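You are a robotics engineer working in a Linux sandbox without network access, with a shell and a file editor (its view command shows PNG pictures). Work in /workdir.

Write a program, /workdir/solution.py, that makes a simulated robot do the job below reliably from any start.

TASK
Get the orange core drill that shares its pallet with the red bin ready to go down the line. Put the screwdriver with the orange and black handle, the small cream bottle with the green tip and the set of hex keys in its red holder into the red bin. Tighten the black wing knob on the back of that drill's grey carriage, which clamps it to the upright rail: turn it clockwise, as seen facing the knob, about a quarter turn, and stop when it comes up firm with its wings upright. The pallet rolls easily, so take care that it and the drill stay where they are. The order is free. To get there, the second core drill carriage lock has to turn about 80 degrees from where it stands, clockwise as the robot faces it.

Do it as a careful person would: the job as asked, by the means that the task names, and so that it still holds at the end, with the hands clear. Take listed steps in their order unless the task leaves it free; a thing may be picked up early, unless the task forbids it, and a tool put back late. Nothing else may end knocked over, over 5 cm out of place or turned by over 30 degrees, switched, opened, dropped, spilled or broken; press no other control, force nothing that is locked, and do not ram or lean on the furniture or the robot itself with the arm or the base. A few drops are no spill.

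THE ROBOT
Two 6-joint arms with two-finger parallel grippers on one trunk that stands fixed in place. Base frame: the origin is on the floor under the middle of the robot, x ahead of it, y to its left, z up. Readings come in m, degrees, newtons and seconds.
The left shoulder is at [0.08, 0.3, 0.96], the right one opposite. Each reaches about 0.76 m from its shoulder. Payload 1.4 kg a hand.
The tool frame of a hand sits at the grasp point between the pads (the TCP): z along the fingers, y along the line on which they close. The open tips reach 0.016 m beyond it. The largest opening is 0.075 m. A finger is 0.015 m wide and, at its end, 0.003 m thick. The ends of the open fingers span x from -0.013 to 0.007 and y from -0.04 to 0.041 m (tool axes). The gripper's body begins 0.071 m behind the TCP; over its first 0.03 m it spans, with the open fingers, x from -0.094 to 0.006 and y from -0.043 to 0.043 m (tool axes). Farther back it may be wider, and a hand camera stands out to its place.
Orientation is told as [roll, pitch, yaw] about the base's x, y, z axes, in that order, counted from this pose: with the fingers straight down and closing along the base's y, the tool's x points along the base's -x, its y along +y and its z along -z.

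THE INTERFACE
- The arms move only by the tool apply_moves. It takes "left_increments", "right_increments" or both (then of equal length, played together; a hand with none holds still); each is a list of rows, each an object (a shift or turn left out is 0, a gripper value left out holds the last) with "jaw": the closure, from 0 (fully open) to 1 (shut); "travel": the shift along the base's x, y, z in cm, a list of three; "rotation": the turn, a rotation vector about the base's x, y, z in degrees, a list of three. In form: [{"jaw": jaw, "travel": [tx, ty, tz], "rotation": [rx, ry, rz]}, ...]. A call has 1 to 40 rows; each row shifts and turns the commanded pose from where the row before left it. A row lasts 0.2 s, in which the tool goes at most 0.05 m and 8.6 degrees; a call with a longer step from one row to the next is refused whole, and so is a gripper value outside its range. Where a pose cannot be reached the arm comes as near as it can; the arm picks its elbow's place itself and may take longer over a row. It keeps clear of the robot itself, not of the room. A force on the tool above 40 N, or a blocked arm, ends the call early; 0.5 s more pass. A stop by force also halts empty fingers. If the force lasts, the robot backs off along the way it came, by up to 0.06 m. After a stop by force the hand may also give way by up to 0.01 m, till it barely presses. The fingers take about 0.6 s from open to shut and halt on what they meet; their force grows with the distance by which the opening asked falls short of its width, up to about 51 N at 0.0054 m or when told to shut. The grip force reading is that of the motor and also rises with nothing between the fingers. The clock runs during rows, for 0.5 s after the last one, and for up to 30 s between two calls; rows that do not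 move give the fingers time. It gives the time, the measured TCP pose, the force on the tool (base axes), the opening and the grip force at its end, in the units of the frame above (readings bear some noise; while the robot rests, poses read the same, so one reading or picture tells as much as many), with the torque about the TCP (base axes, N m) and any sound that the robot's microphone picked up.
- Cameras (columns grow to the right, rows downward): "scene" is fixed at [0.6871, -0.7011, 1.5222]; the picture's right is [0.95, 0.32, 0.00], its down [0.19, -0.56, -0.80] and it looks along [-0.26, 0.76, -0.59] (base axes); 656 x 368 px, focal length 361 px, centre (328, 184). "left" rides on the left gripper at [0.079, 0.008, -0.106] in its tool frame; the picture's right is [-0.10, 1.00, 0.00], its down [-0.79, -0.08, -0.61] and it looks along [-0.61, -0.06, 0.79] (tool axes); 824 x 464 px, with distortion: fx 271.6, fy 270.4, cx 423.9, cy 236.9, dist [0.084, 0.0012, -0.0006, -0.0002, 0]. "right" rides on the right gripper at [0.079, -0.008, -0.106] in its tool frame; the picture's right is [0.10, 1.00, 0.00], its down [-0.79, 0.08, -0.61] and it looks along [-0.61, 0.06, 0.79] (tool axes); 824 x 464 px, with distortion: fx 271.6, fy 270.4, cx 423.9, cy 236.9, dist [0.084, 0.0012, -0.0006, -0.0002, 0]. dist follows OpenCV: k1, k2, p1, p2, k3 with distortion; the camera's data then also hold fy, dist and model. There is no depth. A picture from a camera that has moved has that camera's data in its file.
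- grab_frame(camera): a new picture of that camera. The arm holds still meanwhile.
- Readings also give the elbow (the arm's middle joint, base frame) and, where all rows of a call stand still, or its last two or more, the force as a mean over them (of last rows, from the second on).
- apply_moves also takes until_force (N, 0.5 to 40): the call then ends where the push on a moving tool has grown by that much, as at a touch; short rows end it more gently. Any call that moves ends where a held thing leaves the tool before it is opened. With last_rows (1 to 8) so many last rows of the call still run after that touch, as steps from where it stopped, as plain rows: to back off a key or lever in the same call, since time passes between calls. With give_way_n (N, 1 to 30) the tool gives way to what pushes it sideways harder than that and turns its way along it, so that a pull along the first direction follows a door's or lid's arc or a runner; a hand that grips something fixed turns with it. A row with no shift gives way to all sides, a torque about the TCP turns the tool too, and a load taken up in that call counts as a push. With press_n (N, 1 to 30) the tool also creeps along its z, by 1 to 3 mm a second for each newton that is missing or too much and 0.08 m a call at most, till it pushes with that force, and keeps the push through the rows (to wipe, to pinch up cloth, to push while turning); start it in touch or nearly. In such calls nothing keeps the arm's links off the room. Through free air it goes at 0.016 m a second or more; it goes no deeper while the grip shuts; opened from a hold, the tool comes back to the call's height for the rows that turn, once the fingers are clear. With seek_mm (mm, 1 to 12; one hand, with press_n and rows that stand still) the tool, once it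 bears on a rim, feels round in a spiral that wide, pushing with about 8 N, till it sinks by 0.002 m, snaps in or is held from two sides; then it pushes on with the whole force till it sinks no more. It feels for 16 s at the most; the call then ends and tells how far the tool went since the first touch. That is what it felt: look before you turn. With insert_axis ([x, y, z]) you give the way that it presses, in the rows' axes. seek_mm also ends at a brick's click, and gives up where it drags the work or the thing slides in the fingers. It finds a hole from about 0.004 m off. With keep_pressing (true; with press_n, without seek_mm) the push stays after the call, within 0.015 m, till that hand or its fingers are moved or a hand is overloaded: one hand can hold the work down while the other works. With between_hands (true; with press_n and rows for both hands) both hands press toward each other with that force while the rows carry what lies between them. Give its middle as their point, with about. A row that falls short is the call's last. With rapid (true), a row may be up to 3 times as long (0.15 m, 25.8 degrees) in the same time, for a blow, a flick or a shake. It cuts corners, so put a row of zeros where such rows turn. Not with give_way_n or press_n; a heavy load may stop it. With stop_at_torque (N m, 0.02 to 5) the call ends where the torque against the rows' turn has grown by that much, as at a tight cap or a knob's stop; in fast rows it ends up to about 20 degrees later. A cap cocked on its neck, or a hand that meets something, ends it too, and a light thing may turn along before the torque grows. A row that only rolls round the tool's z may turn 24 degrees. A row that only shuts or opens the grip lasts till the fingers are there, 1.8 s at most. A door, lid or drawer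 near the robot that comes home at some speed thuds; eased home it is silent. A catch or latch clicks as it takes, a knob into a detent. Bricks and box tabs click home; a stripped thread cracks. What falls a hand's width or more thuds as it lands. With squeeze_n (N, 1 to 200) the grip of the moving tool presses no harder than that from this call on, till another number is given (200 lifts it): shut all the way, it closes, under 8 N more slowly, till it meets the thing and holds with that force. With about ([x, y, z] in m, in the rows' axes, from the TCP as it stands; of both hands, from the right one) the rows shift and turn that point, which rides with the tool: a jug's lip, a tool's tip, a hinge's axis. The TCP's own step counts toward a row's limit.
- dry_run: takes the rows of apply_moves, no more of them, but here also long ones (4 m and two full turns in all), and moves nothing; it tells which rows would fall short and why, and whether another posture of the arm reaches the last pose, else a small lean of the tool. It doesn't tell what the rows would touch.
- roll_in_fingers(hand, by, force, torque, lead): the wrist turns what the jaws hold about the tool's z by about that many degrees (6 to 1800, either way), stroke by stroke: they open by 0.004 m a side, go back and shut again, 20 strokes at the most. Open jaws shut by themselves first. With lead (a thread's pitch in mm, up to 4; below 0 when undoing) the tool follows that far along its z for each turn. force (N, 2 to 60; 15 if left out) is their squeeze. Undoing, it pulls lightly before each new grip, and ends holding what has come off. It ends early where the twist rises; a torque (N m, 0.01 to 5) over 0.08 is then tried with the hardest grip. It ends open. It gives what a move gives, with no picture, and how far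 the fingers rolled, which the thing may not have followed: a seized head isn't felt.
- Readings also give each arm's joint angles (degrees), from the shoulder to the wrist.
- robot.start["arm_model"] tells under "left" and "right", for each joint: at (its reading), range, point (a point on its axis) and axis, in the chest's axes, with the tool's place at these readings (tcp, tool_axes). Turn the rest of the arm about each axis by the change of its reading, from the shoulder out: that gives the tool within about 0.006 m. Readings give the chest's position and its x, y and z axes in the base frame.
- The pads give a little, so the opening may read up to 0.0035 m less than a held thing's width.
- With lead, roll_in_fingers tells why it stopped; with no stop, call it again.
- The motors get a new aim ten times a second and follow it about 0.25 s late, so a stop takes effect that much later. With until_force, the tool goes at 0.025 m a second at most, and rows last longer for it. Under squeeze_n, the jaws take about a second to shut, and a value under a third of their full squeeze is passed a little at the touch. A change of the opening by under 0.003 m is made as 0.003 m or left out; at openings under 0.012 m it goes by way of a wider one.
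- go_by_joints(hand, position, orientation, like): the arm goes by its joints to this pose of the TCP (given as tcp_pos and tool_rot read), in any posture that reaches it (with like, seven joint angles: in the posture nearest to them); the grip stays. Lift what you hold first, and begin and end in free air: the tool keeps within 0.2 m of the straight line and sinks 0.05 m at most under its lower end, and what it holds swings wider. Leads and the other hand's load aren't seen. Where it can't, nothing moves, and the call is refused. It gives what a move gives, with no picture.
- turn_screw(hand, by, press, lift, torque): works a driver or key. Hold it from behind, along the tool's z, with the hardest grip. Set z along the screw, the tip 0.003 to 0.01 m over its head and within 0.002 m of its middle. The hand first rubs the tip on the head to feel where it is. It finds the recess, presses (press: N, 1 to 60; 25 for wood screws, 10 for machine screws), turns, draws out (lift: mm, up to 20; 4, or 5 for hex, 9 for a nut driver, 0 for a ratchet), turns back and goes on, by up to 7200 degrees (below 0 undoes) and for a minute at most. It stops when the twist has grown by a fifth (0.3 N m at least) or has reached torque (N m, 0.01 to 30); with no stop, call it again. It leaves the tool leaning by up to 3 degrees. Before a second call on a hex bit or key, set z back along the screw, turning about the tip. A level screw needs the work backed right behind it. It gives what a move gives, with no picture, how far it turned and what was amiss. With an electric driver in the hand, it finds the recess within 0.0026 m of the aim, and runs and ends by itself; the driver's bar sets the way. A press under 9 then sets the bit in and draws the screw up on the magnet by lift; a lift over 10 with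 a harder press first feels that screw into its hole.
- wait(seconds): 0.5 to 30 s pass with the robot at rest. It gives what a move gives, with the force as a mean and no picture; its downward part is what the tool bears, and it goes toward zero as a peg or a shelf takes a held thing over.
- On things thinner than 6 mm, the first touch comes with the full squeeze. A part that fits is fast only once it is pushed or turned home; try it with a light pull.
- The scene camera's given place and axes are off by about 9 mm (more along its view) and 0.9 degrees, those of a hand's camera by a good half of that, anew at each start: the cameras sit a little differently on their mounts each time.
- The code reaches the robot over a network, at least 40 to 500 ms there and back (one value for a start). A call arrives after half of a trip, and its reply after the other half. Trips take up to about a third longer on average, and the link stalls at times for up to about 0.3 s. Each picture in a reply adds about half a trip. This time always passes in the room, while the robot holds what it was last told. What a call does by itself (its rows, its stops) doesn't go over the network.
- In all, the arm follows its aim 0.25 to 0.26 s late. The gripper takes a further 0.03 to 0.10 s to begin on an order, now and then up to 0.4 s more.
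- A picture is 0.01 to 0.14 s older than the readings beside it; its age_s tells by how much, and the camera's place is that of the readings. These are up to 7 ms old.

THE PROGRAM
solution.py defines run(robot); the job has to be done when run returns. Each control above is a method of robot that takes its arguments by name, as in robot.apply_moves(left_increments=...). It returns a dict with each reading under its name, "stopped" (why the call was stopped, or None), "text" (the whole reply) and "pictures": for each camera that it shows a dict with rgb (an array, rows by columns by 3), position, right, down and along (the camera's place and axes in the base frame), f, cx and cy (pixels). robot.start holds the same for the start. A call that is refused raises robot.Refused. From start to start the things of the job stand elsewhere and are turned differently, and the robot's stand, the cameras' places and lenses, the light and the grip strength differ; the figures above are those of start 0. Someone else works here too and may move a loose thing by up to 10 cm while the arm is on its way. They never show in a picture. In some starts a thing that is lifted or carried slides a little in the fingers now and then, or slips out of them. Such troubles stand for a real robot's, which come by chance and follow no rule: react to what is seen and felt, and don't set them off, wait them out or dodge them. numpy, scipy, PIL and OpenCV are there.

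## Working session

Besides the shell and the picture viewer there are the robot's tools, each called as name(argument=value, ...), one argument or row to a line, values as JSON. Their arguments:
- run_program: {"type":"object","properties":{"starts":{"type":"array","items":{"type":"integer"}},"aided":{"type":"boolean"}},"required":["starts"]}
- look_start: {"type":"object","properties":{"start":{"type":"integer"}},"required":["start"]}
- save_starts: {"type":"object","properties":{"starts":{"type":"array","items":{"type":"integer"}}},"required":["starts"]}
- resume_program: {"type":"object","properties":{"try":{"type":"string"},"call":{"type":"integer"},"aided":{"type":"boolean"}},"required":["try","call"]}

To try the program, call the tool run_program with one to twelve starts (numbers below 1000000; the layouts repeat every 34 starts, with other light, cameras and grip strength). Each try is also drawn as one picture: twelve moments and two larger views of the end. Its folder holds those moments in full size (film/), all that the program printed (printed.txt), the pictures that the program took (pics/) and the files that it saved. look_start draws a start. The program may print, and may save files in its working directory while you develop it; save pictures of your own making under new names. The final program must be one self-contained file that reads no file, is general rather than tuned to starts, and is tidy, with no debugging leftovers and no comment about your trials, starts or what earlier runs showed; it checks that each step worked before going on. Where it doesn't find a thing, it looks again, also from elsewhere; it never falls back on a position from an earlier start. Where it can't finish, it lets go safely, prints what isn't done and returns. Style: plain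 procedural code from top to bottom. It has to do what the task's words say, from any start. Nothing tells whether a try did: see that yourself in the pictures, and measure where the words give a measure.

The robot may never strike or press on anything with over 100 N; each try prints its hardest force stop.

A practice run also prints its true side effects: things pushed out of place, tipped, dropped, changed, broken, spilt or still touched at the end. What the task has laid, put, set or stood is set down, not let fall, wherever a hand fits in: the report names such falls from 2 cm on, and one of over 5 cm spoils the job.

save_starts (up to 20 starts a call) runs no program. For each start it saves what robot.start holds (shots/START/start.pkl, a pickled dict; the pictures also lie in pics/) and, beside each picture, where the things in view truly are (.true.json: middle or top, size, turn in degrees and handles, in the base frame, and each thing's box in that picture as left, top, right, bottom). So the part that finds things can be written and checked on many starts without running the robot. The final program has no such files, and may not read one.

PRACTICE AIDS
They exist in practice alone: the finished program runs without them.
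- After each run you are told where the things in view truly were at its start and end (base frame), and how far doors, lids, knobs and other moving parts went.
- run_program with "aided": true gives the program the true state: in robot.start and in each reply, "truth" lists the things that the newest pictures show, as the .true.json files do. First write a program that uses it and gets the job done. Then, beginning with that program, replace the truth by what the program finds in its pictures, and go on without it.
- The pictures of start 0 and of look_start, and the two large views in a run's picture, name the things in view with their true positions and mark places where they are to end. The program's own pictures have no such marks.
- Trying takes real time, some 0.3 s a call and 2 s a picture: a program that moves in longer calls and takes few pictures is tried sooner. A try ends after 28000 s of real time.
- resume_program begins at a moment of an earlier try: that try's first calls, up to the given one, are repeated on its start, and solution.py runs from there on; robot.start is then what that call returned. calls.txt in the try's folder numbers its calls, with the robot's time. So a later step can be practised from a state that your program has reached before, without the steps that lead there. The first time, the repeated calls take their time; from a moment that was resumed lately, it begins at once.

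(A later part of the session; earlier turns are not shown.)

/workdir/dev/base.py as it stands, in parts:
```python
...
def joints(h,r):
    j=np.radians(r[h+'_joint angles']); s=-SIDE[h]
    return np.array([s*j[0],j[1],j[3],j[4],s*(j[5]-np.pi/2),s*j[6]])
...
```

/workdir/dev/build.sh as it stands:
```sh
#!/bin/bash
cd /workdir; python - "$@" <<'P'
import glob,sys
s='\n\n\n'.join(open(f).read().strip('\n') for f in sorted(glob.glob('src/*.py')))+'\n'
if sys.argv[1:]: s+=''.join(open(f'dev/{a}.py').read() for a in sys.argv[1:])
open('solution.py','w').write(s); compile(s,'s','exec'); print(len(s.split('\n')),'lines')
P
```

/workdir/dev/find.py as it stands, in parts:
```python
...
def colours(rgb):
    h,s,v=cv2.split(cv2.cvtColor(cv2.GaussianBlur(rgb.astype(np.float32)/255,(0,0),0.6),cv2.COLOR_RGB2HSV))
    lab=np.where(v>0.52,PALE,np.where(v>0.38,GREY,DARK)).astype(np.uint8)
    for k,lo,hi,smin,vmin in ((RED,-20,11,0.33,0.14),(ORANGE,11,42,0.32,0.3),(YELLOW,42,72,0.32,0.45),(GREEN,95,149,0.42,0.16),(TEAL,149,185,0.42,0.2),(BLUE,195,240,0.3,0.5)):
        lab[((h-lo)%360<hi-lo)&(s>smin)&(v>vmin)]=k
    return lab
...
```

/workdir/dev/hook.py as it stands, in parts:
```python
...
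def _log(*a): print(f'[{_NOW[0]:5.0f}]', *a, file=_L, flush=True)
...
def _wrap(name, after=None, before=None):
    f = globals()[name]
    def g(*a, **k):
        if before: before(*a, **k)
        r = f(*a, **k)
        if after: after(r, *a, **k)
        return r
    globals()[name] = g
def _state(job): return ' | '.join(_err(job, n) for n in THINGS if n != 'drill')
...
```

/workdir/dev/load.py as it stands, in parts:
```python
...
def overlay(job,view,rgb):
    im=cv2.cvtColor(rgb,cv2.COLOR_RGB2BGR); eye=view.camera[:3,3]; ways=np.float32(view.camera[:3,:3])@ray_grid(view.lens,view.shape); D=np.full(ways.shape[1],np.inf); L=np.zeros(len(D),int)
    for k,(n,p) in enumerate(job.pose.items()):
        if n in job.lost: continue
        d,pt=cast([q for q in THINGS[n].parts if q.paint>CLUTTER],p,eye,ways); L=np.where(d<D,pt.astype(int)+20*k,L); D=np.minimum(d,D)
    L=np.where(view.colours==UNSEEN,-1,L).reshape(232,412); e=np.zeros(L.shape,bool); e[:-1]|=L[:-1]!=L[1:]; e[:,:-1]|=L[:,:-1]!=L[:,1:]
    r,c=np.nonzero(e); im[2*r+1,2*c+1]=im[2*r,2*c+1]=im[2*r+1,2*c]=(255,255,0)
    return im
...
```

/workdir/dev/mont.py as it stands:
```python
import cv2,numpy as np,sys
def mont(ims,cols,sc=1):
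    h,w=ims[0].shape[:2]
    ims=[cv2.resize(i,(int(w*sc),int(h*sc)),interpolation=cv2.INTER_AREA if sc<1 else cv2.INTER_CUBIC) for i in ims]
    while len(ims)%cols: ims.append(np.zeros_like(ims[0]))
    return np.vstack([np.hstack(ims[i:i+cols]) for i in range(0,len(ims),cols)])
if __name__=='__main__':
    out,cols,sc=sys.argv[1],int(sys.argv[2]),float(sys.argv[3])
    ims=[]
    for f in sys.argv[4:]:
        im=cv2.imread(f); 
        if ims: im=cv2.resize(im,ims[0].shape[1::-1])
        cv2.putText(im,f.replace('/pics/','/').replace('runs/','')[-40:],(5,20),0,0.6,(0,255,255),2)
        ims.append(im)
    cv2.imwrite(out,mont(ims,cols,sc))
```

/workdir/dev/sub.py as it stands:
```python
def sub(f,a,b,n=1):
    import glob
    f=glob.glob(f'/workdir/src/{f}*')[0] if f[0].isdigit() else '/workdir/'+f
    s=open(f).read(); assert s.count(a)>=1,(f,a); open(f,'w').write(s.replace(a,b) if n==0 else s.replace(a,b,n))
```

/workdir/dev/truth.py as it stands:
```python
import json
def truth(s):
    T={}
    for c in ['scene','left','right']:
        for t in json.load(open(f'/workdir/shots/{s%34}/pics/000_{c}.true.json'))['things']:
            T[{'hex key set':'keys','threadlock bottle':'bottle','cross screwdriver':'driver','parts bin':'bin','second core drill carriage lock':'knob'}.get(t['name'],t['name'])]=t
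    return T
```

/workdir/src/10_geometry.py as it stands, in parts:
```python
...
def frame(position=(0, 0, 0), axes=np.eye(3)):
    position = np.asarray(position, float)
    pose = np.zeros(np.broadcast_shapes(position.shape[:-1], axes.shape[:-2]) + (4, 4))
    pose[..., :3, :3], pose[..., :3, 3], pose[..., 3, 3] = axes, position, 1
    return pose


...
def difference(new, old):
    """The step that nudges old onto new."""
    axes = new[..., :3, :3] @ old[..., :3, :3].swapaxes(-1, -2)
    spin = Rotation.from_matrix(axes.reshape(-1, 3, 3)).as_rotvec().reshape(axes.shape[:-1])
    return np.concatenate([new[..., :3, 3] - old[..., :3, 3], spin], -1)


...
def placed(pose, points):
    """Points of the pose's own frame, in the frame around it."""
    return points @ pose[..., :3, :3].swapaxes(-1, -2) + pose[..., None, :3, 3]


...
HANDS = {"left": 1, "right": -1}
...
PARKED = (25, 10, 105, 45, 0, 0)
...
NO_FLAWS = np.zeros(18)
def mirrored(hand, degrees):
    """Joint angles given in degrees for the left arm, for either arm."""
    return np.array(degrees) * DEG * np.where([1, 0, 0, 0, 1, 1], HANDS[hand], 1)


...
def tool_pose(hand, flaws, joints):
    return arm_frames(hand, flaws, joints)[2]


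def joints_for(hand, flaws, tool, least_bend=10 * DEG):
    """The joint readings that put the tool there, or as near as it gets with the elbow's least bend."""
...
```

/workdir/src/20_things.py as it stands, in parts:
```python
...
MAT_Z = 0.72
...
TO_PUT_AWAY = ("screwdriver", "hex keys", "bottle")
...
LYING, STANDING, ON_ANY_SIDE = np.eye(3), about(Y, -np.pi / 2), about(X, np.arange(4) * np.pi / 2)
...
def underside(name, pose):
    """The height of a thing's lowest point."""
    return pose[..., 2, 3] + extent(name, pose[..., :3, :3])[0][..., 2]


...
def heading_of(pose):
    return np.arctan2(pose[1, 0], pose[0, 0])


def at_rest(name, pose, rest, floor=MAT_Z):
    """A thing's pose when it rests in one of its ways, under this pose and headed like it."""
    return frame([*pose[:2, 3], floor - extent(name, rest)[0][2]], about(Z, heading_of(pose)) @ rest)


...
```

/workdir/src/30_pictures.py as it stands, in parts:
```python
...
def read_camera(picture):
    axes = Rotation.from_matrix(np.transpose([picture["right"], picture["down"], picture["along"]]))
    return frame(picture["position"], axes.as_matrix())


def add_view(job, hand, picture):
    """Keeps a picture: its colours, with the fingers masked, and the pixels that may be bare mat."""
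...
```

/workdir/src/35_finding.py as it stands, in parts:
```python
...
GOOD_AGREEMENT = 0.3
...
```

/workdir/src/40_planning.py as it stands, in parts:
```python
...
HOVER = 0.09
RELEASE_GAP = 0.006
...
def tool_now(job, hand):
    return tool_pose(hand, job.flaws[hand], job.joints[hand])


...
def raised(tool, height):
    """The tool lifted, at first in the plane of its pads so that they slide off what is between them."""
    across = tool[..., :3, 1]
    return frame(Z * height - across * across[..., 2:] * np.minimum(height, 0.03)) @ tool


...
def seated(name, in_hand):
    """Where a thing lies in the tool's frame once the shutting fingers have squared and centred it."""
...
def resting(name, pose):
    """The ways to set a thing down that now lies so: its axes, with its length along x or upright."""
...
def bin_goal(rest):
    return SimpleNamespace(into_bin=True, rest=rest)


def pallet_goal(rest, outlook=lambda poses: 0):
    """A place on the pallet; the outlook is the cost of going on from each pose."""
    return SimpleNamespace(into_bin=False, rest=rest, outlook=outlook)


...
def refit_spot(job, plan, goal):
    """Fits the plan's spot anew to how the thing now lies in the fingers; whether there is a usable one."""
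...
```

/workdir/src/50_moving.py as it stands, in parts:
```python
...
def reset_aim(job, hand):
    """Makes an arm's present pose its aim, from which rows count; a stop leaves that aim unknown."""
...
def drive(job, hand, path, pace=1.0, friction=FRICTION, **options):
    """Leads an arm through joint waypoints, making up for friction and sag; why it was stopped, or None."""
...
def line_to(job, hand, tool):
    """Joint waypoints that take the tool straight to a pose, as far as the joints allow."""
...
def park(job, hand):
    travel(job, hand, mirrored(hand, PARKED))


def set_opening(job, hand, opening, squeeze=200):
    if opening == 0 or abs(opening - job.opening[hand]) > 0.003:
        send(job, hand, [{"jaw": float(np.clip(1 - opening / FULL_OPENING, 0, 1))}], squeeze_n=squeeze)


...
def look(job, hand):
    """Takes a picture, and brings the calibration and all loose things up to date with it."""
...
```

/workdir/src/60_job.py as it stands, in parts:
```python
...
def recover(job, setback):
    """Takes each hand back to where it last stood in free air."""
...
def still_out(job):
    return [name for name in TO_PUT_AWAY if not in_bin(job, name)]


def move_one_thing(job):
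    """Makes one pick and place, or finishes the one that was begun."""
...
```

View /tmp/m2036b.png

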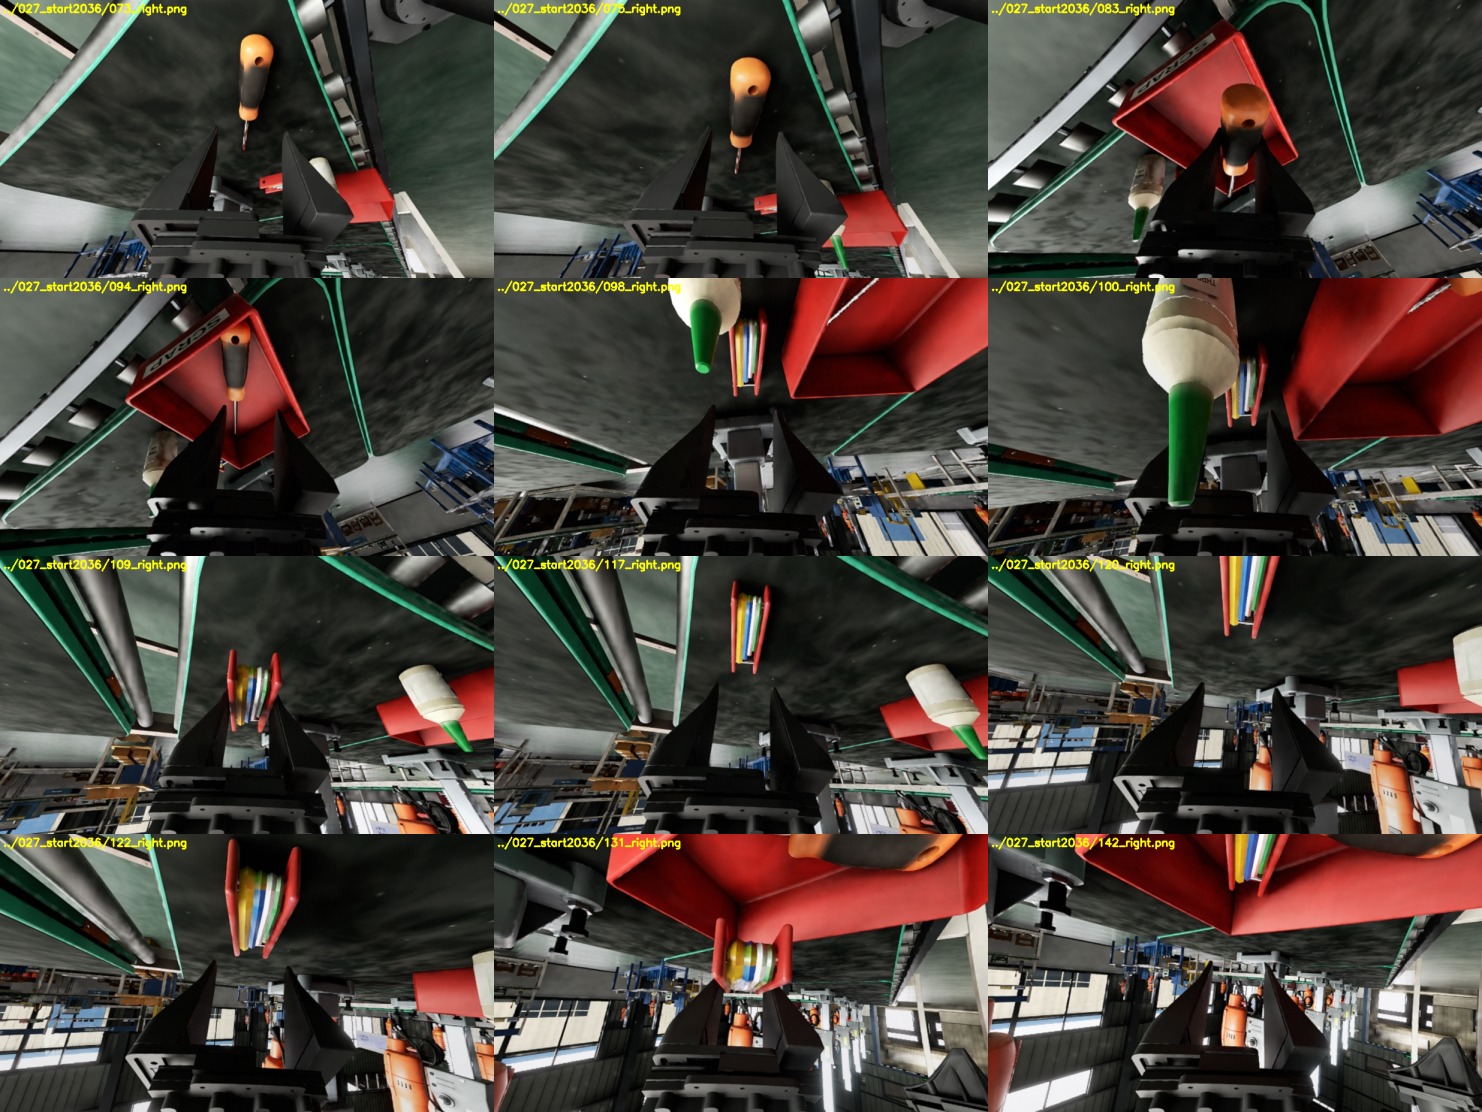

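```bash
cd /workdir/dev && cat > rp2036b.py <<'E'
from load import *
import json,copy
run='/workdir/runs/027_start2036/pics/'
def pic(n):
    f=glob.glob(run+f'{n:03d}_[lr]*.png')[0]
    return ('left' if 'left' in f else 'right'),dict(json.load(open(f[:-3]+'json')),rgb=cv2.imread(f)[...,::-1].copy())
job=pickle.load(open('/tmp/job2036.pkl','rb'))
rng=np.random.default_rng(int(sys.argv[1]))
cur=[None]
job.robot=SimpleNamespace(grab_frame=lambda camera:{'pictures':{camera:cur[0]}})
def st():
    return ' | '.join(f"{n[:4]} LOST" if n in job.lost else f"{n[:4]} {p[0,3]*1e3:.0f},{p[1,3]*1e3:.0f},{p[2,3]*1e3:.0f} h{np.degrees(heading_of(p)):.0f} e{np.degrees(np.arcsin(p[2,0])):.0f}" for n,p in job.pose.items() if n not in('drill','knob'))
def lk(n,op):
    h,cur[0]=pic(n); job.opening[h]=op; v=look(job,h); print(n,len(v.links),st(),'' if not job.held else (job.grip[:3,3]*1000,np.degrees(np.arctan2(job.grip[0,0],-job.grip[2,0])).round(1)),flush=True)
    cv2.imwrite(f'/tmp/o{n}.png',overlay(job,v,cur[0]['rgb'])); return v
def grab(name,h):
    t=frame(-0.04*Z)@tool_now(job,h); job.held,job.holder,job.grip=name,h,seated(name,inv(t)@job.pose[name])
    print('grip',job.grip[:3,3]*1000,np.degrees(np.arctan2(job.grip[0,0],-job.grip[2,0])).round(1))
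def drop(n,floor):
    h,p=pic(n); j=joints_for(h,NO_FLAWS,read_camera(p)@inv(job.mount[h])); name=job.held
    pose=tool_pose(h,job.flaws[h],j)@job.grip; job.pose[name]=at_rest(name,pose,resting(name,pose)[0],floor); job.held=job.holder=None
lk(73,.058); lk(75,.058); grab('screwdriver','right'); lk(83,.0315); drop(94,.723); lk(94,.0445)
lk(98,.052); lk(100,.052); grab('hex keys','right'); lk(109,.036); drop(117,.72); lk(117,.049)
lk(120,.06); lk(122,.06); grab('hex keys','right'); lk(131,.036); drop(142,.723); lk(142,.049)
job.joints['right']=mirrored('right',PARKED)
lk(148,.072); lk(150,.072); grab('bottle','left')
job.robot=None; pickle.dump(job,open('/tmp/job2036_held.pkl','wb')); job.robot=SimpleNamespace(grab_frame=lambda camera:{'pictures':{camera:cur[0]}})
plan=SimpleNamespace(name='bottle',hand='left',width=.038,choices=np.zeros(6),blocked=[],goal=bin_goal(STANDING))
for n in (158,159,160,162,163,164,165):
    lk(n,.037); plan.spot=at_rest('bottle',job.pose['bottle'],STANDING,.7245)
    print('   refit',refit_spot(job,plan,bin_goal(STANDING)),plan.cost,refit_spot(job,plan,pallet_goal(STANDING)),plan.cost)
E
OMP_NUM_THREADS=1 python rp2036b.py 1;  python mont.py /tmp/m2036c.png 2 0.9 /tmp/o{148,150,158,165}.png
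```

```text
73 3 bin 496,47,755 h-6 e0 | bott 482,-98,782 h66 e90 | hex  578,-79,734 h-5 e0 | scre 525,-290,736 h50 e0 
75 4 bin 496,47,755 h-6 e0 | bott 482,-98,782 h66 e90 | hex  578,-80,734 h-5 e0 | scre 525,-290,736 h50 e0 
grip [-48.38  -0.    12.23] -101.6
83 6 bin 499,50,755 h-6 e0 | bott 485,-97,782 h66 e90 | hex  578,-80,734 h-5 e0 | scre 497,45,831 h-39 e-10 (array([-48.31,   0.  ,  14.85]), np.float64(-103.3))
94 6 bin 499,49,755 h-6 e0 | bott 485,-97,782 h66 e90 | hex  578,-80,734 h-5 e0 | scre 498,44,737 h-39 e-0 
98 6 bin 500,48,755 h-6 e0 | bott 485,-97,782 h66 e90 | hex  579,-79,734 h-5 e0 | scre 499,43,737 h-39 e-0 
100 6 bin 501,49,755 h-5 e0 | bott 485,-97,782 h66 e90 | hex  580,-78,734 h-5 e0 | scre 498,45,736 h-38 e-0 
grip [-14.49   0.    14.69] -112.0
109 6 bin 500,48,755 h-6 e0 | bott 485,-97,782 h66 e90 | hex  515,-370,825 h18 e-0 | scre 496,45,736 h-38 e-0 (array([-14.33,  -0.  ,  15.64]), np.float64(-112.3))
117 6 bin 499,48,755 h-8 e0 | bott 484,-98,782 h66 e90 | hex  521,-370,734 h17 e0 | scre 496,45,736 h-40 e-0 
120 5 bin 499,49,755 h-7 e0 | bott 484,-98,782 h66 e90 | hex  521,-370,734 h18 e0 | scre 495,45,736 h-40 e-0 
122 5 bin 498,49,755 h-8 e0 | bott 484,-98,782 h66 e90 | hex  520,-370,734 h18 e0 | scre 494,45,736 h-40 e-0 
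grip [12.81 -0.   -6.04] -132.2
131 0 bin 501,51,755 h-7 e0 | bott 484,-98,782 h66 e90 | hex  529,45,840 h47 e1 | scre 497,49,737 h-41 e-2 (array([12.94, -0.  , -5.9 ]), np.float64(-132.2))
142 0 bin 504,55,755 h-8 e0 | bott 484,-98,782 h66 e90 | hex  541,56,740 h47 e0 | scre 500,52,737 h-41 e-2 
148 6 bin 503,52,755 h-9 e0 | bott 485,-97,782 h66 e90 | hex  540,52,741 h47 e1 | scre 499,49,737 h-42 e-2 
150 3 bin 501,50,755 h-8 e0 | bott 485,-97,782 h66 e90 | hex  539,51,741 h48 e1 | scre 497,48,737 h-41 e-2 
grip [-13.52   0.    -3.51] -50.1
158 0 bin 499,48,755 h-6 e0 | bott 452,31,925 h-109 e88 | hex  536,50,741 h50 e1 | scre 495,45,737 h-39 e-2 (array([-49.09,   0.  , -32.9 ]), np.float64(-52.5))
   refit False 151.75403297765578 False 159.07278018798323
159 1 bin 499,47,755 h-6 e0 | bott 452,31,926 h-108 e88 | hex  536,49,741 h50 e1 | scre 495,45,737 h-39 e-2 (array([-50.42,   0.  , -34.02]), np.float64(-52.5))
   refit False 156.2213236636769 False 163.54150013896557
160 2 bin 499,47,755 h-6 e0 | bott 452,31,928 h-107 e88 | hex  536,49,741 h50 e1 | scre 495,44,737 h-39 e-2 (array([-52.08,   0.  , -35.36]), np.float64(-52.3))
   refit False 160.24825474794397 False 167.5701067700074
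162 3 bin 498,48,755 h-6 e0 | bott 452,32,929 h-107 e88 | hex  535,50,741 h50 e1 | scre 494,45,737 h-39 e-2 (array([-52.91,   0.  , -36.07]), np.float64(-52.2))
   refit False 162.34514477709712 False 169.66544831195958
163 3 bin 498,48,755 h-5 e0 | bott 452,32,929 h-105 e88 | hex  535,50,741 h51 e1 | scre 494,45,737 h-38 e-2 (array([-52.98,   0.  , -36.11]), np.float64(-52.2))
   refit False 162.46272662135806 False 169.78216385588203
164 4 bin 498,47,755 h-5 e0 | bott 452,32,929 h-103 e88 | hex  535,50,741 h51 e1 | scre 494,44,737 h-38 e-2 (array([-52.98,   0.  , -36.11]), np.float64(-52.2))
   refit False 162.4591684159439 False 169.78223910542255
165 5 bin 498,47,755 h-5 e0 | bott 452,32,929 h-102 e88 | hex  535,50,741 h51 e1 | scre 494,44,737 h-39 e-2 (array([-52.98,   0.  , -36.11]), np.float64(-52.2))
   refit False 162.45922588646332 False 169.78218137728473
```

View /tmp/m2036c.png

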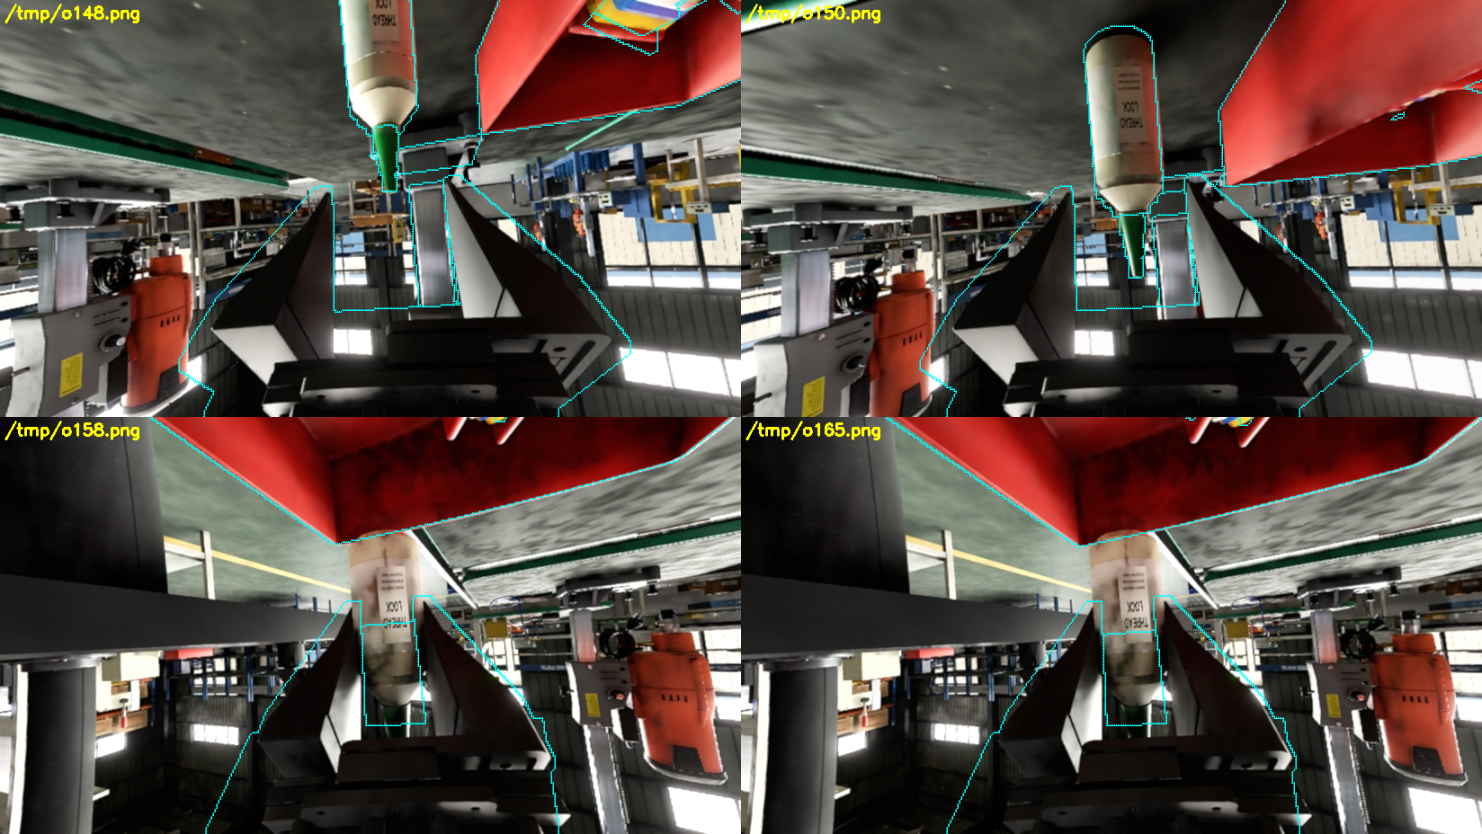

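```bash
cd /workdir/dev && cat > heldstat.py <<'E'
from load import *
import gzip
rows=[]
for f in sorted(glob.glob('/workdir/runs/*/job.pkl.gz')):
    run=f.split('/')[-2]
    if int(run[:3])<12: continue
    try: job=pickle.load(gzip.open(f))
    except Exception as e: continue
    prev=None
    for sn in getattr(job,'snapshots',[]):
        n=sn['name']
        if n!=sn['held'] or sn.get('after') is None: continue
        h=sn['holder']; tool=tool_pose(h,sn['flaws'][h],sn['joints'][h]); p0=sn['pose'][n]; p=sn['after']
        d=placed(p@inv(p0),tool[None,:3,3])[0]-tool[:3,3]; ang=np.degrees(norm(difference(p,p0)[3:]))
        t=sn['truth'].get(n); ez0=ez=np.nan
        if t: ez0=(p0[2,3]-t['centre'][2])*1000; ez=(p[2,3]-t['centre'][2])*1000
        rows.append((run,sn['view'],n,d[2]*1000,norm(d)*1000,ang,ez0,ez))
print(len(rows))
for n in TO_PUT_AWAY:
    a=np.array([r[3:] for r in rows if r[2]==n]); print(n,len(a),'rise pct',np.percentile(a[:,0],[0,1,5,25,50,75,95,99,100]),'ang',np.percentile(a[:,2],[50,90,99,100]),'\n   ez0',np.nanpercentile(a[:,3],[0,5,50,95,100]),'ez',np.nanpercentile(a[:,4],[0,5,50,95,100]))
for r in rows:
    if r[3]>4 or r[3]<-9 or r[5]>12: print(r[:3],np.array(r[3:]))
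E
OMP_NUM_THREADS=1 python heldstat.py
cat > cls2036.py <<'E'
from load import *
import json
job=pickle.load(open('/tmp/job2036_held.pkl','rb')); f='/workdir/runs/027_start2036/pics/158_left.png'
p=dict(json.load(open(f[:-3]+'json')),rgb=cv2.imread(f)[...,::-1].copy()); job.opening['left']=.037; v=add_view(job,'left',p)
pal=np.uint8([[70,70,70],[0,0,0],[150,150,150],[255,255,255],[0,0,255],[0,140,255],[0,255,255],[0,200,0],[160,160,0],[255,0,0],[120,0,120]])
im=cv2.resize(pal[v.colours.reshape(232,412)],(824,464),interpolation=0)
cv2.imwrite('/tmp/c2036.png',cv2.resize(np.hstack([cv2.imread(f)[60:400,300:560],im[60:400,300:560]]),None,fx=2,fy=2,interpolation=0))
E
OMP_NUM_THREADS=1 python cls2036.py
```

```text
344
screwdriver 111 rise pct [-3.87 -3.64 -2.23 -0.74  0.28  1.51  2.84  3.77  5.12] ang [ 0.97  2.1   3.06 11.63] 
   ez0 [-17.26  -1.     0.92   6.98  11.35] ez [-18.72  -2.59   0.96   5.91   9.61]
hex keys 137 rise pct [-18.03  -3.51  -1.91  -0.03   0.27   1.19   2.76   4.06   4.35] ang [0.31 0.98 1.36 2.61] 
   ez0 [-14.14  -1.74   0.93  12.58  33.66] ez [-14.14  -1.38   1.75  13.11  14.82]
bottle 96 rise pct [-30.48 -26.73  -9.19  -0.54   1.57   3.05   4.59   7.54   9.86] ang [ 0.36  7.44 21.24 23.49] 
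   ez0 [-24.72  -2.47  -0.24   9.76  31.64] ez [-25.97  -6.72   1.83   4.6    9.73]
('013_start1', 32, 'bottle') [-8.81 19.4  14.87 -0.27 -9.11]
('013_start17', 37, 'bottle') [-1.99 23.13 15.43 -1.49 -3.45]
('013_start3', 31, 'bottle') [-3.44 15.31 17.26  0.17 -3.07]
('013_start4', 34, 'bottle') [-2.67 22.32 15.1  -1.44 -4.07]
('013_start4', 35, 'bottle') [ 9.86 22.64 21.12 -0.55  3.09]
('013_start4', 36, 'bottle') [-10.01  13.59   8.06  13.85   7.63]
('013_start5', 96, 'bottle') [-8.91 20.05 15.45  2.66 -6.36]
('014_start15', 42, 'bottle') [-25.    25.21   6.82  25.44   0.52]
('014_start18', 35, 'bottle') [-26.53  26.95  23.49  -0.36 -25.97]
('014_start18', 36, 'bottle') [  7.42   7.42   1.77 -24.72 -17.38]
('015_start25', 73, 'bottle') [ 4.59  4.61  0.59 -0.91  3.72]
('016_start4', 37, 'hex keys') [ 4.34  4.6   0.16 -1.9   2.53]
('016_start4', 51, 'bottle') [4.06 4.06 0.51 0.46 4.51]
('017_start46', 39, 'bottle') [ 5.01  5.01  0.71 -1.59  3.46]
('017_start50', 29, 'bottle') [-30.48  30.56   1.27  31.64   1.25]
('018_start43', 29, 'hex keys') [4.35 4.36 0.62 0.1  4.18]
('018_start45', 33, 'bottle') [ 4.35  4.35  0.5  -0.12  4.24]
('018_start55', 45, 'bottle') [ 4.13  4.14  0.16 -0.99  3.14]
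('018_start61', 61, 'bottle') [ 4.09  4.09  0.26 -1.86  2.24]
('018_start63', 33, 'bottle') [ 4.37  4.37  0.17 -2.58  1.79]
('018_start77', 21, 'screwdriver') [5.12 5.21 1.82 3.4  7.11]
('022_start1029', 80, 'hex keys') [-18.03  18.1    2.61  33.66  13.75]
('023_start1020', 45, 'bottle') [-22.87  22.88   2.81  28.09   5.09]
('023_start1021', 29, 'bottle') [ 4.81  4.81  0.7  -1.72  3.12]
('024_start1034', 69, 'bottle') [ 4.6   4.6   0.34 -1.36  3.24]
```

View /tmp/c2036.png

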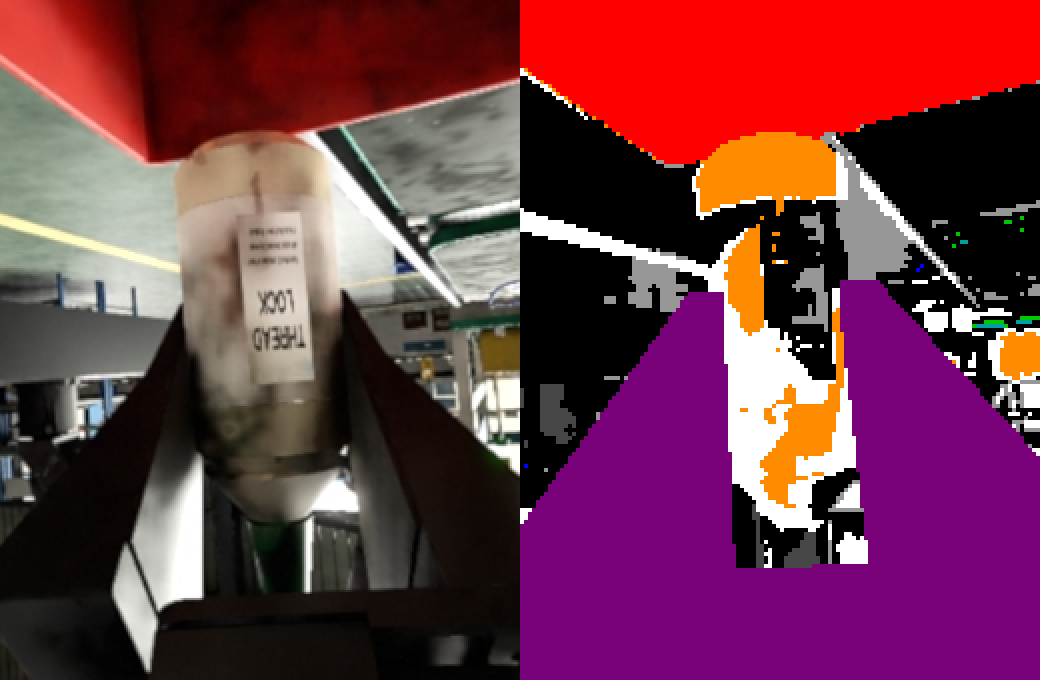

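```bash
cd /workdir && python - <<'E'
import sys; sys.path.insert(0,'/workdir/dev')
from sub import sub
sub('35','''    fits = verdict.agreement > GOOD_AGREEMENT and verdict.area > area / 2
''','''    fits = verdict.agreement > GOOD_AGREEMENT and verdict.area > area / 2 and not has_risen(job, name, best)
''')
sub('35','''def displacement(name, new, old):''','''def has_risen(job, name, pose):
    """Whether a pose has a held thing higher between the pads than it was gripped, which can't be."""
    return name == job.held and (pose @ inv(job.plan.grip) - tool_now(job, job.holder))[2, 3] > 0.007


def displacement(name, new, old):''')
sub('60','''    job.held, job.holder, job.grip = name, hand, seated(name, inv(tool_now(job, hand)) @ job.pose[name])
''','''    job.held, job.holder = name, hand
    job.grip = plan.grip = seated(name, inv(tool_now(job, hand)) @ job.pose[name])
''')
sub('60','''def put_things_away(job):
    """Goes on until all is in the bin, or the same setback keeps coming up."""
    setbacks = Counter()
    for _ in range(50):
        if not still_out(job) or max(setbacks.values(), default=0) == 7:
            return
        try:
            move_one_thing(job)
            setbacks.clear()
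        except Setback as setback:
            setbacks[str(setback)] += 1
            recover(job, setback)


def withdraw(job):
    """Sets down whatever is still held, right where it is, and parks the arms."""
    if job.held:
        hand, height = job.holder, underside(job.held, job.pose[job.held]) - MAT_Z
        drive(job, hand, line_to(job, hand, frame(-height * Z) @ tool_now(job, hand)), 0.3, until_force=10)
        job.held = job.holder = None
        set_opening(job, hand, job.opening[hand] + 2 * RELEASE_GAP)
        drive(job, hand, line_to(job, hand, raised(tool_now(job, hand), HOVER)), 0.4)
    for hand in HANDS:
        park(job, hand)
''','''def set_down_by_touch(job):
    """Lowers what is held, right where it is, until it meets something, and lets go."""
    hand, height = job.holder, underside(job.held, job.pose[job.held]) - MAT_Z
    drive(job, hand, line_to(job, hand, frame(-height * Z) @ tool_now(job, hand)), 0.3, until_force=10)
    job.lost.add(job.held)
    job.held = job.holder = None
    if hand in job.unsure:
        reset_aim(job, hand)
    set_opening(job, hand, job.opening[hand] + 2 * RELEASE_GAP)
    drive(job, hand, line_to(job, hand, raised(tool_now(job, hand), HOVER)), 0.4)


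def put_things_away(job):
    """Goes on until all is in the bin, or the same setback keeps coming up even with empty hands."""
    setbacks = Counter()
    for _ in range(50):
        is_stuck = max(setbacks.values(), default=0) >= 7
        if not still_out(job) or is_stuck and not job.held:
            return
        try:
            if is_stuck:
                set_down_by_touch(job)
            else:
                move_one_thing(job)
            setbacks.clear()
        except Setback as setback:
            setbacks[str(setback)] += 1
            recover(job, setback)


def withdraw(job):
    """Sets down whatever is still held, and parks the arms."""
    if job.held:
        set_down_by_touch(job)
    for hand in HANDS:
        park(job, hand)
''')
E
grep -n "reset_aim" -r src; cat dev/desync.py | head -40
```

```text
src/50_moving.py:45:def reset_aim(job, hand):
src/50_moving.py:143:        reset_aim(job, hand)
src/60_job.py:257:        reset_aim(job, hand)
import gzip,pickle,numpy as np,sys,glob
from load import *
np.set_printoptions(precision=1,suppress=True,linewidth=220)
D=np.pi/180; allerr=[]
for f in sorted(sum([glob.glob(f'../runs/{r}*/job.pkl.gz') for r in sys.argv[1:]],[])):
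    try: job=pickle.load(gzip.open(f))
    except Exception as e: continue
    last={}
    for d in getattr(job,'drives',[]):
        e=(d['aim']+d['sag']-d['joints'])/D
        p=difference(tool_pose(d['hand'],NO_FLAWS,d['joints']),tool_pose(d['hand'],NO_FLAWS,d['aim']+d['sag']))
        big=norm(p[:3])+0.1*norm(p[3:])
        if len(d['rows'])>3 and not d['stopped']: allerr.append(big)
        flag=big>0.028 or d['aim'][2]<29*D or 'out of reach' in d['text']
        if flag and last.get(d['hand'],0)<3: print(f[8:-11],round(d['t']),d['hand'],len(d['rows']),'aim',d['aim']/D,'e',e,f'{big*1000:.0f}',d['F'],d['held'],(d['stopped'] or '')[:20],'OOR' if 'out of reach' in d['text'] else '')
        last[d['hand']]=last.get(d['hand'],0)+1 if flag else 0
print(len(allerr),np.percentile(allerr,[50,90,99,99.5,99.9])*1000)
```

```bash
cd /workdir && python - <<'E'
import sys; sys.path.insert(0,'/workdir/dev')
from sub import sub
sub('60','''    if hand in job.unsure:
        reset_aim(job, hand)
    set_opening(job, hand, job.opening[hand] + 2 * RELEASE_GAP)''','''    set_opening(job, hand, job.opening[hand] + 2 * RELEASE_GAP)''')
E
cd dev && sed -i 's/^    print(.grip.,job.grip/    job.plan=SimpleNamespace(grip=job.grip); print("grip",job.grip/' rp2036b.py && for s in 1 2; do OMP_NUM_THREADS=1 python rp2036b.py $s | tail -16 | cut -c1-210 & done; wait
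```

```text
150 3 bin 501,50,755 h-8 e0 | bott 485,-97,782 h66 e90 | hex  539,51,741 h48 e1 | scre 497,48,737 h-41 e-2 
grip [-13.52   0.    -3.51] -50.1
158 0 bin 499,48,755 h-7 e0 | bott 452,32,879 h45 e90 | hex  536,49,741 h49 e1 | scre 495,45,737 h-40 e-2 (array([-13.52,   0.  ,  -3.51]), np.float64(-50.1))
   refit True 2.0328404261893906 True 5.295994974616367
159 1 bin 498,48,755 h-6 e0 | bott 452,32,878 h41 e90 | hex  536,50,741 h50 e1 | scre 494,46,737 h-39 e-2 (array([-13.52,   0.  ,  -3.51]), np.float64(-50.1))
   refit True 2.1435992349082933 True 5.296107691445621
160 2 bin 498,48,755 h-6 e0 | bott 452,32,878 h35 e90 | hex  535,50,741 h50 e1 | scre 494,45,737 h-39 e-2 (array([-13.52,   0.  ,  -3.51]), np.float64(-50.1))
   refit True 2.3111542744556575 True 5.297107499685487
162 3 bin 498,47,755 h-6 e0 | bott 452,32,878 h35 e90 | hex  535,50,741 h51 e1 | scre 494,44,737 h-39 e-2 (array([-13.52,   0.  ,  -3.51]), np.float64(-50.1))
   refit True 2.3329047504248797 True 5.2975464387512465
163 3 bin 498,47,755 h-5 e0 | bott 452,32,878 h29 e90 | hex  535,50,741 h51 e1 | scre 494,44,737 h-38 e-2 (array([-13.52,   0.  ,  -3.51]), np.float64(-50.1))
   refit True 2.487086351189778 True 5.2977179868272914
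164 4 bin 498,48,755 h-6 e0 | bott 452,32,878 h23 e90 | hex  535,50,741 h51 e1 | scre 494,45,737 h-39 e-2 (array([-13.52,  -0.  ,  -3.51]), np.float64(-50.1))
   refit True 2.574530745631391 True 5.297322653596068
165 5 bin 498,48,755 h-6 e0 | bott 452,32,877 h22 e90 | hex  535,50,741 h51 e1 | scre 494,45,737 h-39 e-2 (array([-13.52,   0.  ,  -3.51]), np.float64(-50.1))
   refit True 2.571923253108795 True 5.297287443784814
150 3 bin 501,50,755 h-8 e0 | bott 485,-97,782 h66 e90 | hex  539,51,741 h48 e1 | scre 497,48,737 h-41 e-2 
grip [-13.52   0.    -3.51] -50.1
158 0 bin 499,48,755 h-7 e0 | bott 452,32,879 h45 e90 | hex  536,49,741 h49 e1 | scre 495,45,737 h-40 e-2 (array([-13.52,   0.  ,  -3.51]), np.float64(-50.1))
   refit True 2.0328404261893906 True 5.295994974616367
159 1 bin 498,48,755 h-6 e0 | bott 452,32,878 h41 e90 | hex  536,50,741 h50 e1 | scre 494,46,737 h-39 e-2 (array([-13.52,   0.  ,  -3.51]), np.float64(-50.1))
   refit True 2.1435992349082933 True 5.296107691445621
160 2 bin 498,48,755 h-6 e0 | bott 452,32,878 h35 e90 | hex  535,50,741 h50 e1 | scre 494,45,737 h-39 e-2 (array([-13.52,   0.  ,  -3.51]), np.float64(-50.1))
   refit True 2.3111542744556575 True 5.297107499685487
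162 3 bin 498,47,755 h-6 e0 | bott 452,32,878 h35 e90 | hex  535,50,741 h51 e1 | scre 494,44,737 h-39 e-2 (array([-13.52,   0.  ,  -3.51]), np.float64(-50.1))
   refit True 2.3329047504248797 True 5.2975464387512465
163 3 bin 498,47,755 h-5 e0 | bott 452,32,878 h29 e90 | hex  535,50,741 h51 e1 | scre 494,44,737 h-38 e-2 (array([-13.52,   0.  ,  -3.51]), np.float64(-50.1))
   refit True 2.487086351189778 True 5.2977179868272914
164 4 bin 498,48,755 h-6 e0 | bott 452,32,878 h23 e90 | hex  535,50,741 h51 e1 | scre 494,45,737 h-39 e-2 (array([-13.52,  -0.  ,  -3.51]), np.float64(-50.1))
   refit True 2.574530745631391 True 5.297322653596068
165 5 bin 498,48,755 h-6 e0 | bott 452,32,877 h22 e90 | hex  535,50,741 h51 e1 | scre 494,45,737 h-39 e-2 (array([-13.52,   0.  ,  -3.51]), np.float64(-50.1))
   refit True 2.571923253108795 True 5.297287443784814
```

```bash
cd /workdir && cat > dev/force.py <<'E'
_GAVE = set()
_refit = refit_spot
def refit_spot(job, plan, goal):
    return _refit(job, plan, goal) if plan.name in _GAVE else False
def _touch_before(job): _GAVE.add(job.held); _log('TOUCH', job.held, _state(job))
_wrap('set_down_by_touch', lambda r, job: _log('  touched', _state(job), _TR.get(job.plan.name, {}).get('centre')), _touch_before)
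E
dev/build.sh hook force
```

```text
1710 lines
```

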